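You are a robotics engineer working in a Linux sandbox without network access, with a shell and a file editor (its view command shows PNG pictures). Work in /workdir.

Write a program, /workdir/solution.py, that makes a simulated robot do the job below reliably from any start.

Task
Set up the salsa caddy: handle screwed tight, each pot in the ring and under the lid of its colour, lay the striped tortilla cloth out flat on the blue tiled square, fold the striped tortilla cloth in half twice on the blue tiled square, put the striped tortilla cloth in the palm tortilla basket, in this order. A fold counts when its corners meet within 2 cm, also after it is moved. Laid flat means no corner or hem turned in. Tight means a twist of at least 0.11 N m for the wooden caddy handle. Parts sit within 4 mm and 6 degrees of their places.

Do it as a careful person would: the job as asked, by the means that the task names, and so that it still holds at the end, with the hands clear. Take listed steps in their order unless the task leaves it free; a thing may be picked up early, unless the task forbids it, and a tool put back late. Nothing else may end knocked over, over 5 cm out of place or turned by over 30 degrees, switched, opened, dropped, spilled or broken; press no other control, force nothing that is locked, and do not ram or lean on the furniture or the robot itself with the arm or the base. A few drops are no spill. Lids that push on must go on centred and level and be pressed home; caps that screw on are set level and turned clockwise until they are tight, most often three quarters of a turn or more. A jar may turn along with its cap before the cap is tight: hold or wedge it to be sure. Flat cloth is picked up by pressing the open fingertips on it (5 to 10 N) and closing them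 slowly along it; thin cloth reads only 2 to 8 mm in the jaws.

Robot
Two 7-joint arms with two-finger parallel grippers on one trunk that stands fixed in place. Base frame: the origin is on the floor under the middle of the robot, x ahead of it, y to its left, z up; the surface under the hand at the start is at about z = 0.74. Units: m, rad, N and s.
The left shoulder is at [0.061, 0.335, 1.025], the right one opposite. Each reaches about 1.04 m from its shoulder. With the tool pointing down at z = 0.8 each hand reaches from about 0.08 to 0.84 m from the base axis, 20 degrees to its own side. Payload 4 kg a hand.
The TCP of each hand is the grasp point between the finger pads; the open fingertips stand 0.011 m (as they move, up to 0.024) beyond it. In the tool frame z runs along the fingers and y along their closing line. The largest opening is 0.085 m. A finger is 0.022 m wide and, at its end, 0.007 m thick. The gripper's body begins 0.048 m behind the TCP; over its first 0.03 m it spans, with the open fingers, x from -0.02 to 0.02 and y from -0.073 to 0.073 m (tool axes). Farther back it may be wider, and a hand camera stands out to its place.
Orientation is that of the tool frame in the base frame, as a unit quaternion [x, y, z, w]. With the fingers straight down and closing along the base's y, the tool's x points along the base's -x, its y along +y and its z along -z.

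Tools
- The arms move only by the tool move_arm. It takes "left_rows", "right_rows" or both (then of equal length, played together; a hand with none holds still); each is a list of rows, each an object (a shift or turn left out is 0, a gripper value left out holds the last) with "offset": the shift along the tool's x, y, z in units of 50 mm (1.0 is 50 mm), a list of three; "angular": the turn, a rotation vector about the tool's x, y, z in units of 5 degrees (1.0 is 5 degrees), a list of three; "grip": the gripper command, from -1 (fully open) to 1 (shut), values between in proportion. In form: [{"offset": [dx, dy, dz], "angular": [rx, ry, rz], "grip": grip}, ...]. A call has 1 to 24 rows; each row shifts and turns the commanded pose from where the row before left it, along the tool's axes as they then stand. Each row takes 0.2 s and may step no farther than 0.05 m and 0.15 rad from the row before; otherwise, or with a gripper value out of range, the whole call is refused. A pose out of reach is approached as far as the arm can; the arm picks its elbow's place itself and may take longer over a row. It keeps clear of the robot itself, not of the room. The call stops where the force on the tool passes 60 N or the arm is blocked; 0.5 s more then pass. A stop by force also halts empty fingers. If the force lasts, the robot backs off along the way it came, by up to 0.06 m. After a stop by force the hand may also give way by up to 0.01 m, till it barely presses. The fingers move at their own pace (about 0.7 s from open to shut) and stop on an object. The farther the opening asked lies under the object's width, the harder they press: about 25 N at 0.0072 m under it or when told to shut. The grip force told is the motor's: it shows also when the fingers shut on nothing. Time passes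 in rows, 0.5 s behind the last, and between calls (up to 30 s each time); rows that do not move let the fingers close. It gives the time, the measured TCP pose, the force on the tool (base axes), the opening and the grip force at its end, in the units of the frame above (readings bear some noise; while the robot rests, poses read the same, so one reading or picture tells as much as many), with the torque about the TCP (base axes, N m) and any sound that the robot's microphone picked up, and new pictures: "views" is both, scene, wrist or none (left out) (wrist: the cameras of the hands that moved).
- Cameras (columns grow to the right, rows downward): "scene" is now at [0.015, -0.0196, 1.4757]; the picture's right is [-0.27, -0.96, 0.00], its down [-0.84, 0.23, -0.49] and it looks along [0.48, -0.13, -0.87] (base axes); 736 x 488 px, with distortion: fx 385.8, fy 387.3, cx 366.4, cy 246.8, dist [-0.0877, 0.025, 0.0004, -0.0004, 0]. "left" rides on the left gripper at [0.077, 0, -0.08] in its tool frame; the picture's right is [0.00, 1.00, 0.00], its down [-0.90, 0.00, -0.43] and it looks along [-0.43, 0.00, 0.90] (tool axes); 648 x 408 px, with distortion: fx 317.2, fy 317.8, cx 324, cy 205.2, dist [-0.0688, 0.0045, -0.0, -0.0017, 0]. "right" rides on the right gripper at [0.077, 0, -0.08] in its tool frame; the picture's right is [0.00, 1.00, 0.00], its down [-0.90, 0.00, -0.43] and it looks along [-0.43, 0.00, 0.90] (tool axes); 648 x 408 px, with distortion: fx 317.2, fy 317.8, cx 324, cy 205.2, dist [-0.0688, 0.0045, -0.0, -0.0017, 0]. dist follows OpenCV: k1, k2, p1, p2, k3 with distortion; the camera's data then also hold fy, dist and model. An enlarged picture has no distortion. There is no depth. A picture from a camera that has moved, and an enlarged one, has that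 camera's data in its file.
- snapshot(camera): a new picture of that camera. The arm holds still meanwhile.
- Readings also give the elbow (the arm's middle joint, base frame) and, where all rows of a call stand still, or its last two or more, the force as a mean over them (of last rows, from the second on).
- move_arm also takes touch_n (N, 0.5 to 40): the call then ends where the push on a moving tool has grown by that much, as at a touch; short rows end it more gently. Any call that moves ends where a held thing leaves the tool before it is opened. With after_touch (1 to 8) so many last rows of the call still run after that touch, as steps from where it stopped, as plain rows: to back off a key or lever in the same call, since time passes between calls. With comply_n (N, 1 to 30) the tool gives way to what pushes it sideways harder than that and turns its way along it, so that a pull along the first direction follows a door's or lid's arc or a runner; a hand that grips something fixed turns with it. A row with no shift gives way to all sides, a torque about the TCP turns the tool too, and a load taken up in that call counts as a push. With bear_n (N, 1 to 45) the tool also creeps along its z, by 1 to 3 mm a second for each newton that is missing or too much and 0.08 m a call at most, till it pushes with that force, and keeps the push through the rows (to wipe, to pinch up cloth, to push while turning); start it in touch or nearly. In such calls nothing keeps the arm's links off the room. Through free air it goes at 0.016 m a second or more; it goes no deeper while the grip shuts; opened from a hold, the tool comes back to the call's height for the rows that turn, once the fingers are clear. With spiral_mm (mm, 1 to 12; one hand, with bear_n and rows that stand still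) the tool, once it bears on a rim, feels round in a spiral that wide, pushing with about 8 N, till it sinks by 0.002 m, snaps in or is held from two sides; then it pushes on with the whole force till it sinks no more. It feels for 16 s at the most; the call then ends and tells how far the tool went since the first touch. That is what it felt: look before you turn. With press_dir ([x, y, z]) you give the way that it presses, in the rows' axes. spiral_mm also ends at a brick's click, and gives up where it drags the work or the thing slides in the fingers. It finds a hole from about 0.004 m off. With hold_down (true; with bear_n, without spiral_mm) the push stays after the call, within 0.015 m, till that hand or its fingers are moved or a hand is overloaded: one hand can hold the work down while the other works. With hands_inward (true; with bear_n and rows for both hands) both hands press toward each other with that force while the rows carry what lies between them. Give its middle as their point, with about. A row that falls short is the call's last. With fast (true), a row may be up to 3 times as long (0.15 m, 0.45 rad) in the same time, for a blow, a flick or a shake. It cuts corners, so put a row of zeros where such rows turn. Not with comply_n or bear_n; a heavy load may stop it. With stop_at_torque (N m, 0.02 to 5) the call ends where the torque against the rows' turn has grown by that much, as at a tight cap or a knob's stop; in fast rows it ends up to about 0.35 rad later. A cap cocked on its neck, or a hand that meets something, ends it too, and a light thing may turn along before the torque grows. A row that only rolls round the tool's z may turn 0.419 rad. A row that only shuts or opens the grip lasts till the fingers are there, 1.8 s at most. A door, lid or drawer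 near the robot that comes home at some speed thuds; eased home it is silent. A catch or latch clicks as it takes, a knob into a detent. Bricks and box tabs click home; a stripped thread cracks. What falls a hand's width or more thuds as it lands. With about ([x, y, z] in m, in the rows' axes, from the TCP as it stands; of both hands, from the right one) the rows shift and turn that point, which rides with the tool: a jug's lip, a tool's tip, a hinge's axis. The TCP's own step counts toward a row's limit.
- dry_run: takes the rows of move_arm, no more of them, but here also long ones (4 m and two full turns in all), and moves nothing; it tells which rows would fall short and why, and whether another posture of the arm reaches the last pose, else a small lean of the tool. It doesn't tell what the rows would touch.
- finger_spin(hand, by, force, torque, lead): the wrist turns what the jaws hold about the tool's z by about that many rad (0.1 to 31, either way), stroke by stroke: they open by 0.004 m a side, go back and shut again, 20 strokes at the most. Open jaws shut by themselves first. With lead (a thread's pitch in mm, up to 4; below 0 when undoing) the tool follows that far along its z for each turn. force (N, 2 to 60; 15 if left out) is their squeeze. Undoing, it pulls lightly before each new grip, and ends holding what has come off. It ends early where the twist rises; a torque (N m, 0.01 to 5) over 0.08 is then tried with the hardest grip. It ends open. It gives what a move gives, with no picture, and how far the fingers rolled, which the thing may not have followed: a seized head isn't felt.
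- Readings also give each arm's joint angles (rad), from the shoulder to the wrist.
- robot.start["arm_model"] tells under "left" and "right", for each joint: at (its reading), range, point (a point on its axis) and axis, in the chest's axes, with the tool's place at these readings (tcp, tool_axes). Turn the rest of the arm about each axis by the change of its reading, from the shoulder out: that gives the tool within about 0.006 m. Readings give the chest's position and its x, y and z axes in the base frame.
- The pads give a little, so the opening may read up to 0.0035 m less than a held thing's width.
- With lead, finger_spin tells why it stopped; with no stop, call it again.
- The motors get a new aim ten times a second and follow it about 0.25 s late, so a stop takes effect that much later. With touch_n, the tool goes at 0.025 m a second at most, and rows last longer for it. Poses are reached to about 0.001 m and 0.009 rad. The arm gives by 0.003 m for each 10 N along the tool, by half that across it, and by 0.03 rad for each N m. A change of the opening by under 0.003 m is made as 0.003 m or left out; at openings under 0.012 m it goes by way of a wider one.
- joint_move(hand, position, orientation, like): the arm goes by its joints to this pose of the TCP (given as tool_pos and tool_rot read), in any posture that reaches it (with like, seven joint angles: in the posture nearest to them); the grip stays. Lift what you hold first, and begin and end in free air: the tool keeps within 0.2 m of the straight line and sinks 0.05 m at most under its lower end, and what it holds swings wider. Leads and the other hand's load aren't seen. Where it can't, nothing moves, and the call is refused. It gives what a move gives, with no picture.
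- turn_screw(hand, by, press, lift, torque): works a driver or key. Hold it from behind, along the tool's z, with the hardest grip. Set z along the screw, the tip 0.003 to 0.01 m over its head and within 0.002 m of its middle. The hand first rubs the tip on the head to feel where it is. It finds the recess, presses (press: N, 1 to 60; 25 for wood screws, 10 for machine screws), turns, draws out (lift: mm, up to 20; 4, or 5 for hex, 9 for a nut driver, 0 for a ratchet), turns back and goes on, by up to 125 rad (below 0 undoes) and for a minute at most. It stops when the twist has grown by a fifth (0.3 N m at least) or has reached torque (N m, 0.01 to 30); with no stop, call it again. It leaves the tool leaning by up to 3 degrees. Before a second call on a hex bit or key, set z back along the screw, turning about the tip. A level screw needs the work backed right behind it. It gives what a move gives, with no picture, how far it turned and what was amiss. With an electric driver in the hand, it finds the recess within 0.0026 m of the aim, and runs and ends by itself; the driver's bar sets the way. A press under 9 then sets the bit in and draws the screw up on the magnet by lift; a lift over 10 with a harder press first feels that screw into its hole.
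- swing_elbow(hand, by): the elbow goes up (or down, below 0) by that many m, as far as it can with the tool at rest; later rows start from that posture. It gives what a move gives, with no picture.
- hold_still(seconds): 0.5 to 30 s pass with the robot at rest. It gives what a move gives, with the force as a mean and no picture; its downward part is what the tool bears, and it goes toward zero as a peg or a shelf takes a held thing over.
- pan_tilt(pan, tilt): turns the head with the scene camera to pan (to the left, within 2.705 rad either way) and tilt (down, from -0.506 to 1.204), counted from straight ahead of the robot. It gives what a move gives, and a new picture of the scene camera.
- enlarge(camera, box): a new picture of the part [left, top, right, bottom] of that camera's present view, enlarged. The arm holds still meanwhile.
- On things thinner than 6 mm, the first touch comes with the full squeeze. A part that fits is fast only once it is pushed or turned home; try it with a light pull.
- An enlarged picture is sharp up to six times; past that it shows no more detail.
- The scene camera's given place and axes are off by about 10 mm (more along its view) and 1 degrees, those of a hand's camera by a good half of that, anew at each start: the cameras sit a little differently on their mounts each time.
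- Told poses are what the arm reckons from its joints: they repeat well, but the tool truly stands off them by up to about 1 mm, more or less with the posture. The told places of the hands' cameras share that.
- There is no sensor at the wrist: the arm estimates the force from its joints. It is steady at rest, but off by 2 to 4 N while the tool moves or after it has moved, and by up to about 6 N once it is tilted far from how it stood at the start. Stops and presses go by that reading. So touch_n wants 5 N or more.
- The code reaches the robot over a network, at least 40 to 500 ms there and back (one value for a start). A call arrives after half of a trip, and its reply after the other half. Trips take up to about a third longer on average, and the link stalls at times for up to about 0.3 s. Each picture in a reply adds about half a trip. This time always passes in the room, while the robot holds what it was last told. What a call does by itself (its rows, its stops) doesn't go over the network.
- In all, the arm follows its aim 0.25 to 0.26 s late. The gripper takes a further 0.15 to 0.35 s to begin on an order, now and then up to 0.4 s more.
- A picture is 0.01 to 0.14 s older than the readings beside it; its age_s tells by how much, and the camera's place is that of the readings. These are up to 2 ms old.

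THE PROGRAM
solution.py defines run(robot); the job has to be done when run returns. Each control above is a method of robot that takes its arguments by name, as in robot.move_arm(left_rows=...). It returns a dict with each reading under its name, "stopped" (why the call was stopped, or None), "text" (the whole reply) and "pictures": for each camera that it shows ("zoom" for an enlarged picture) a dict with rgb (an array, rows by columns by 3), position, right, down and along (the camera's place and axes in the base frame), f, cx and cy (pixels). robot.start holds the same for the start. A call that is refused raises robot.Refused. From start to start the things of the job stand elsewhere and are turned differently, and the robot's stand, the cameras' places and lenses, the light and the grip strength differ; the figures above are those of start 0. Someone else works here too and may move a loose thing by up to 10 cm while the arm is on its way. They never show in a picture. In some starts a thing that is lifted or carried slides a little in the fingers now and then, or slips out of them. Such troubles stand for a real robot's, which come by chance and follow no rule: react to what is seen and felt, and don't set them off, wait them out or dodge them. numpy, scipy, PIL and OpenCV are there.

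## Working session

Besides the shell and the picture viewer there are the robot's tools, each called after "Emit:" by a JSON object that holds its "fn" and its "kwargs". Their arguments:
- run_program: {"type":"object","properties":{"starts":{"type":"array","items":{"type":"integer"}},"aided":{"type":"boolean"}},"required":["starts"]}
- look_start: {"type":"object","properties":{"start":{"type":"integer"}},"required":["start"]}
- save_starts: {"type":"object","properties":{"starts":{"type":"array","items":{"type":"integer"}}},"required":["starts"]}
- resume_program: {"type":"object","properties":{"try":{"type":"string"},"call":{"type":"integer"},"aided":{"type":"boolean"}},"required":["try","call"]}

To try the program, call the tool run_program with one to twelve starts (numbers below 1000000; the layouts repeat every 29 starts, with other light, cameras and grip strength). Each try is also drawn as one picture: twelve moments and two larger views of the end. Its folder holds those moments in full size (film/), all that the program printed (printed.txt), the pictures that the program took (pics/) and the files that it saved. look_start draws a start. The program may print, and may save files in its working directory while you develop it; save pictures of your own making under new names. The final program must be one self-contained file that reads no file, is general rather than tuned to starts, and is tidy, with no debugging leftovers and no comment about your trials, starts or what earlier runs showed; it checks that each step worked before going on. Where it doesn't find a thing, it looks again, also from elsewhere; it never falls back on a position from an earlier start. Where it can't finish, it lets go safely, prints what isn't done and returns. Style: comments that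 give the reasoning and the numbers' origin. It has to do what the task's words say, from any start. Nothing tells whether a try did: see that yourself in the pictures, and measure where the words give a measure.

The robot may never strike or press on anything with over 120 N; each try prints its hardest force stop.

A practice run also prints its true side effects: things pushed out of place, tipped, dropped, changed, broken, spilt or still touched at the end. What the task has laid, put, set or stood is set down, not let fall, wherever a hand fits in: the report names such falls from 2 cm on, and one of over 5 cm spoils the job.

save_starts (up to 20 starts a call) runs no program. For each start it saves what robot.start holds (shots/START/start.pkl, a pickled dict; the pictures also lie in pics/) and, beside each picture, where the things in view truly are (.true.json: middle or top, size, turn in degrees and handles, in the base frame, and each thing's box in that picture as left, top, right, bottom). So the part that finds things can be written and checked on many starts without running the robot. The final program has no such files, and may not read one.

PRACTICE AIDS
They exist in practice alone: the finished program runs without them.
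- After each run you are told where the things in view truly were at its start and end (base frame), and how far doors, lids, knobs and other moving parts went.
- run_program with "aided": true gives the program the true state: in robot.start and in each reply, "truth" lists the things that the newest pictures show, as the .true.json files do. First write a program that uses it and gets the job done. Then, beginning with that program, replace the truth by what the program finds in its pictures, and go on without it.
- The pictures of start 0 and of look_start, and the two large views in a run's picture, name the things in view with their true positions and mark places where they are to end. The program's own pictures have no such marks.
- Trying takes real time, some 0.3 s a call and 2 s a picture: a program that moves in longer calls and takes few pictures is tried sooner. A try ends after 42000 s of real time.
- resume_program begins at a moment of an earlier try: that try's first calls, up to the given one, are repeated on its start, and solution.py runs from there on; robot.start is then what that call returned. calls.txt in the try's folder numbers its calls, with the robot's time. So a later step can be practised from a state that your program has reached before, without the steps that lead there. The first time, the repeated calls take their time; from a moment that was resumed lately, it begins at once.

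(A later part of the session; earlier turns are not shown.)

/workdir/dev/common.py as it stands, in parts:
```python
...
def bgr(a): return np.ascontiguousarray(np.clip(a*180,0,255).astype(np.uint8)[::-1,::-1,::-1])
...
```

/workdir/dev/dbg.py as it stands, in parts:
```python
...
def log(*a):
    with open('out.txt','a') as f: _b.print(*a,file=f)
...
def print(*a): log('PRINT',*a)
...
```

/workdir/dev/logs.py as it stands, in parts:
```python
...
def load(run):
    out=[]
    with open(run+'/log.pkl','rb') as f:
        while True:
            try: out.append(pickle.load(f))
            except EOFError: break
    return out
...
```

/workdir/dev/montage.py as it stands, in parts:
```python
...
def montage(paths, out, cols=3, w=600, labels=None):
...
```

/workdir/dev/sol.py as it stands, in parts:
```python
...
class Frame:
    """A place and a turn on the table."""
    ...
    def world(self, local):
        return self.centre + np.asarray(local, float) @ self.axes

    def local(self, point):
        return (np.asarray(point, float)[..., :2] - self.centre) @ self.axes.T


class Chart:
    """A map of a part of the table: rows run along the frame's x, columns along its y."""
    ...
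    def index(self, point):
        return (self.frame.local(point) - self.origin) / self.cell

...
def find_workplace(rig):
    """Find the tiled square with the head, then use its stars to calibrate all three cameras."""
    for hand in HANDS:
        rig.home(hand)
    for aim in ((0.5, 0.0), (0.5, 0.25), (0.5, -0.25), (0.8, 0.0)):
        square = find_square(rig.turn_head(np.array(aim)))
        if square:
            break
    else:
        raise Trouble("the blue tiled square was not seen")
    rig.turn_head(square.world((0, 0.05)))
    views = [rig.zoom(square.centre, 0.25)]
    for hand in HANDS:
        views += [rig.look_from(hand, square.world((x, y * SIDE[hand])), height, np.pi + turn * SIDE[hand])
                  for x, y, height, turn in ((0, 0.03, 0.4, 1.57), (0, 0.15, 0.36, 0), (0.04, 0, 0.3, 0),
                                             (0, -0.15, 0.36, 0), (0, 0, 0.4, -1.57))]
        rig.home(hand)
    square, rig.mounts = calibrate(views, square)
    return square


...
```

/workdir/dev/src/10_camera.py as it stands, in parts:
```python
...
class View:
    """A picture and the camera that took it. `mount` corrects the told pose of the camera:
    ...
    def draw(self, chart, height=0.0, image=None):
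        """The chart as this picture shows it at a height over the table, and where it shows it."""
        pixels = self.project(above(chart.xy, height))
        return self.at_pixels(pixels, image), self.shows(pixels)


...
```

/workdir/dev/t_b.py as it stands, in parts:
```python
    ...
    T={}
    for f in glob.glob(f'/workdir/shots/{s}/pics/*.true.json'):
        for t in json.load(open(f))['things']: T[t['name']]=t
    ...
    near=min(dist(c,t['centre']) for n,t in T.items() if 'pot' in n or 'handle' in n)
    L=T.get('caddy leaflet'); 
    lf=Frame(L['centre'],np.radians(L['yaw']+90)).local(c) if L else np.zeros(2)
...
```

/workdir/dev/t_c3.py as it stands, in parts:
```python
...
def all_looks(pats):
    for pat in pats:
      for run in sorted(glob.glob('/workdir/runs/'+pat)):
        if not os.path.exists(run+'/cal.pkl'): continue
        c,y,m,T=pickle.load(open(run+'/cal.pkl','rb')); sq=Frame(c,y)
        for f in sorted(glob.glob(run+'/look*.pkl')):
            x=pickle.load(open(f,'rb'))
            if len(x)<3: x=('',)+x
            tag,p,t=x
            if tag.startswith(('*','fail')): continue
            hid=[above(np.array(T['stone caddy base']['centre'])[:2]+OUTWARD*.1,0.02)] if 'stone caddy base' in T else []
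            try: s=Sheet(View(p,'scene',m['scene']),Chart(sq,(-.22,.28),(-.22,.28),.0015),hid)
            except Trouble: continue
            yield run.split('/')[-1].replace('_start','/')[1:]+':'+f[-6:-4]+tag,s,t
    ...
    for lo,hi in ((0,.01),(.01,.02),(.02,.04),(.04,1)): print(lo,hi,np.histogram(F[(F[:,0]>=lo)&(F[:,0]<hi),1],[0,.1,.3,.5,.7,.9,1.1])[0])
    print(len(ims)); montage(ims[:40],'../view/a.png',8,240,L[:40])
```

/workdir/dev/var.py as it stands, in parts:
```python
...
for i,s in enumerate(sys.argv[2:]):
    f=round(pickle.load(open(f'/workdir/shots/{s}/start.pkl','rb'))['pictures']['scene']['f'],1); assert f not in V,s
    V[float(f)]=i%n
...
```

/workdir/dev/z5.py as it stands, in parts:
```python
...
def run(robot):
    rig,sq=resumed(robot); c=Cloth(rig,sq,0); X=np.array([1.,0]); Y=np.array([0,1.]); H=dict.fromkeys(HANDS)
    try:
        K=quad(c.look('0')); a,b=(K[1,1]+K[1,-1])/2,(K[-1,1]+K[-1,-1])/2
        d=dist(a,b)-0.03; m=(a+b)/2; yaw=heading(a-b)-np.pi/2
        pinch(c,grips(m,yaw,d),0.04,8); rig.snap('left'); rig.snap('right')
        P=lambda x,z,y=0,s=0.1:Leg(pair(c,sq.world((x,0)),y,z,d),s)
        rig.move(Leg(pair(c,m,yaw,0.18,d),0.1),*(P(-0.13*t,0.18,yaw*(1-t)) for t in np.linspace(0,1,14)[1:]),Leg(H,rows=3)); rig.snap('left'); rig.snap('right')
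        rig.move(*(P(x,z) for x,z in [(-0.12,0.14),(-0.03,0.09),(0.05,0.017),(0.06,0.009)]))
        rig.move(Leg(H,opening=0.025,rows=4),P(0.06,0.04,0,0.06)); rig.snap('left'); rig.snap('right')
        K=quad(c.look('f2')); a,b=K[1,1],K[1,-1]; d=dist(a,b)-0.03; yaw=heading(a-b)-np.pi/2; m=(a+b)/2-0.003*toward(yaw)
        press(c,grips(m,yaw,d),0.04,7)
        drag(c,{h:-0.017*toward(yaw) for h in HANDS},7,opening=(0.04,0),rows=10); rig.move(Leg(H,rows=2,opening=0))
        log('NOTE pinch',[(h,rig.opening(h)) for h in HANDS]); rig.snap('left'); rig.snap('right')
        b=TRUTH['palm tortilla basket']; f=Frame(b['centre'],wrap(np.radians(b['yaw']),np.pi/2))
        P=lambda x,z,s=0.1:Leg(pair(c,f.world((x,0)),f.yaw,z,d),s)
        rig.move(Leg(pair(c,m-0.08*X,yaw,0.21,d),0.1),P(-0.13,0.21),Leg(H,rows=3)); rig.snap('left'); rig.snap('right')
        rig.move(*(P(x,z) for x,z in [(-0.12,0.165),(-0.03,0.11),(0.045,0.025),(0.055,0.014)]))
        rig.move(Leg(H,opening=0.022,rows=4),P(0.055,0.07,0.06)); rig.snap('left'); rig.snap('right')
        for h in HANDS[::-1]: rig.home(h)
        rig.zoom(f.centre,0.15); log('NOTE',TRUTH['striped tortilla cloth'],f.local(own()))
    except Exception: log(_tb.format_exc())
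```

View /workdir/view/a.png

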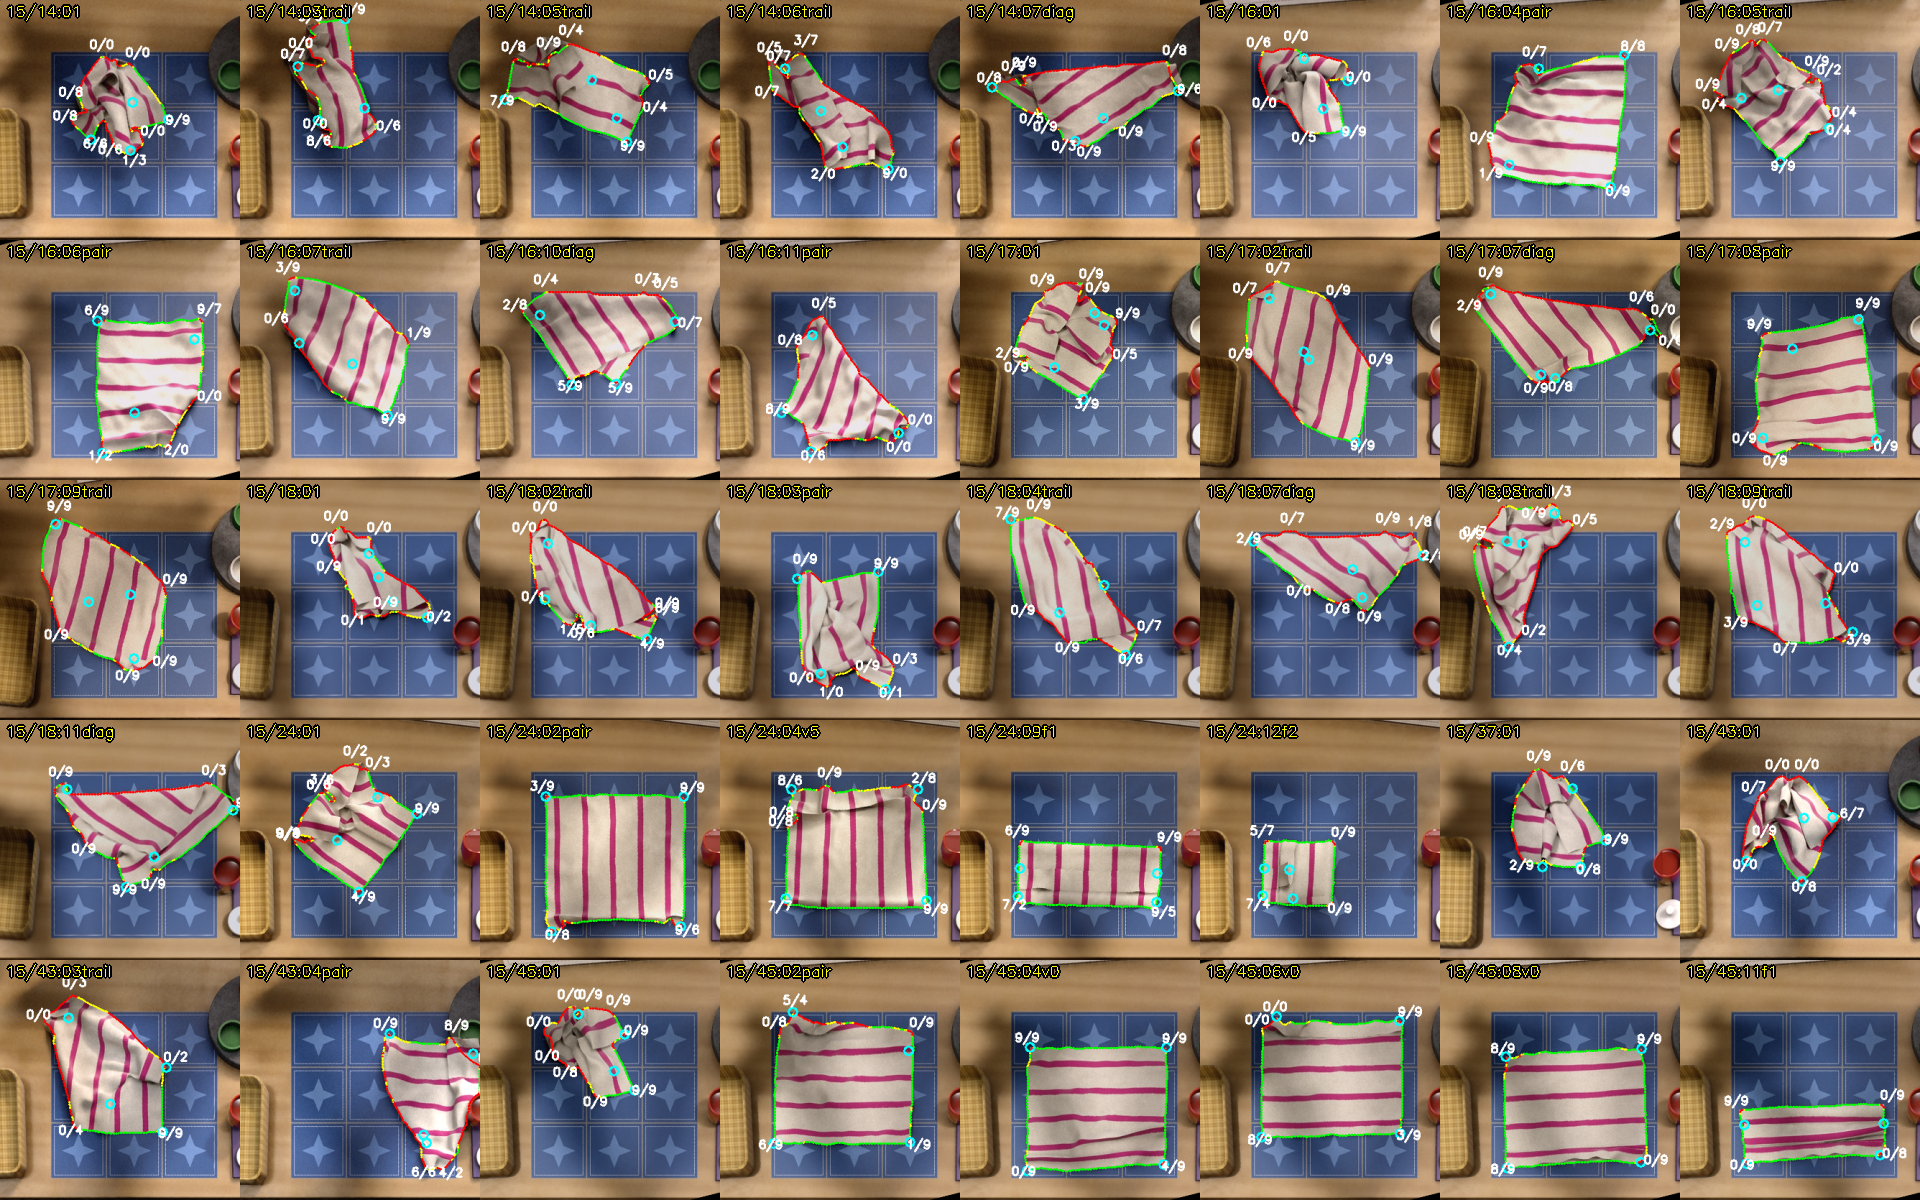

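```bash
cd /workdir/dev; sed -n 1,40p src/30_parts.py | cut -c1-130; cat > t.py <<'E'
from t_c3 import *
for name,s,t in all_looks(['016_*']):
    if '04' in name:
        r=int(s.chart.index(s.centre)[0]); i=np.flatnonzero(s.mask[r]); j=np.flatnonzero(np.diff(s.stripes[r].astype(int))); print((j-i[0]+1)*1.5,(i[-1]-i[0]+1)*1.5,s.open)
ims=[];L=[]
for s in range(29):
    st=pickle.load(open(f'/workdir/shots/{s}/start.pkl','rb')); T={}
    for f in glob.glob(f'/workdir/shots/{s}/pics/*.true.json'):
        j=json.load(open(f)); j=j if isinstance(j,list) else j.get('things',j)
        for t in j: T[t['name']]=t
    sq=Frame(T['blue tiled square']['top'])
    if 'caddy leaflet' in T:
        l=T['caddy leaflet']; f=Frame(l['centre'],np.radians(l['yaw']+90))
        print(s,(sq.local(f.world([(-.0965,.21),(-.0965,-.21)]))*1e3).round().astype(int).tolist(),(sq.local(T['striped tortilla cloth']['centre'])*1e3).round() if 'striped tortilla cloth' in T else '',end='; ')
for run in sorted(glob.glob('/workdir/runs/015_*')):
    if not os.path.exists(run+'/cal.pkl'): continue
    c,y,m,T=pickle.load(open(run+'/cal.pkl','rb')); v=View(pic(sorted(glob.glob(run+'/pics/*scene.png'))[-1]),'scene',m['scene'])
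    ch=Chart(Frame(c,y),(-.25,.35),(.1,.6),.002); rgb,seen=v.draw(ch,.04); r,g,b=np.log(np.moveaxis(cv2.GaussianBlur(rgb,(0,0),1.5),-1,0)+.005)
    ims+=[bgr(rgb),bgr(np.dstack([((g-b)-(r-g))*2]*3))]; L+=[run[-2:],'']
montage(ims[:16],'../view/a.png',8,220,L[:16])
E
python3 t.py
```

```text
# ---------------------------------------------------------------- seeing the caddy's parts

COLOURS = ("red", "green", "white")
RIM = 0.029                 # pots, lids and rings all have a rim of this radius, to 1 mm
# The circles (radius, height over the foot) that outline each part, measured in pictures. Of pots
# and rings only the top edge counts: their glazed walls mirror the table and have no clear outline.
PROFILE = {"pot": [(0.0286, 0.042)],
           "lid": [(0.0293, 0.008), (0.0293, 0.006), (0.007, 0.03)],
           "ring": [(0.0297, 0.012)],
           "handle": [(0.014, 0.0), (0.014, 0.112), (0.011, 0.12), (0.005, 0.124)]}
PLATE = 0.018               # thickness of the stone base
SEAT = {"ring": PLATE, "pot": PLATE, "lid": PLATE + 0.036}      # each foot's height; a lid's plug is 6 mm deep
BASE_RADIUS = 0.098
RING_CIRCLE = 0.0643        # from the stud to the middle of each ring
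BOARD = 0.008               # thickness of the prep board
UPRIGHT = (0.01, 0.01, 30, 1, 1)        # trust in a guess whose height and tilt are known


def tint(rgb, colour):
    """How strongly each pixel has a part's colour: 0.25 to 0.8 on the part, 0 on the table."""
    red, green, blue = np.moveaxis(rgb, -1, 0)
    if colour == "red":
        strength = red - np.maximum(green, blue) - np.abs(green - blue)
    elif colour == "green":
        strength = 2 * (green - np.maximum(0.85 * red, 1.2 * blue))
    elif colour == "white":
        strength = rgb.min(axis=-1) - 0.7 * np.ptp(rgb, axis=-1) - 0.15
    else:       # brown: redder than the table, however dark, but yellower or darker than the red glaze
        redder = np.clip((0.75 * red - green) / (red + 0.1) * 6, 0, 0.7)
        strength = redder * np.clip((0.25 - tint(rgb, "red")) * 8, 0, 1) * (blue < green + 0.25 * (red - green))
    return np.maximum(strength, 0)


class Part:
    """A turned part: the middle of its foot and its axis. `support` is the share of its outline
    that the pictures bore out."""

    def __init__(self, kind, colour, foot, axis=UP, support=0.0):
        self.kind, self.colour, self.support = kind, colour, support
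        self.foot, self.axis = np.array(foot, float), np.array(axis, float)
[ 30.   42.   88.5  99.  147.  159.  205.5 217.5 265.5 276. ] 294.0 0.9876877510956904
0 [[307, 181], [278, -238]] [186. 376.]; 6 [[338, 102], [279, -314]] [212. 401.]; 8 [[268, 237], [312, -181]] [197. 330.]; 10 [[272, 73], [338, -342]] [183. 349.]; 12 [[343, 227], [234, -179]] [180. 343.]; 13 [[321, 205], [299, -215]] [183. 375.]; 14 [[309, 105], [309, -315]] [190. 353.]; 17 [[271, 118], [337, -297]] [202. 392.]; 18 [[289, 42], [282, -378]] [192. 399.]; 20 [[277, 46], [270, -374]] [222. 369.]; 21 [[280, 131], [309, -288]] [238. 425.]; 23 [[267, 257], [282, -163]] [179. 359.]; 24 [[313, 194], [262, -223]] [187. 399.]; 26 [[330, 226], [264, -189]] [242. 377.]; 
```

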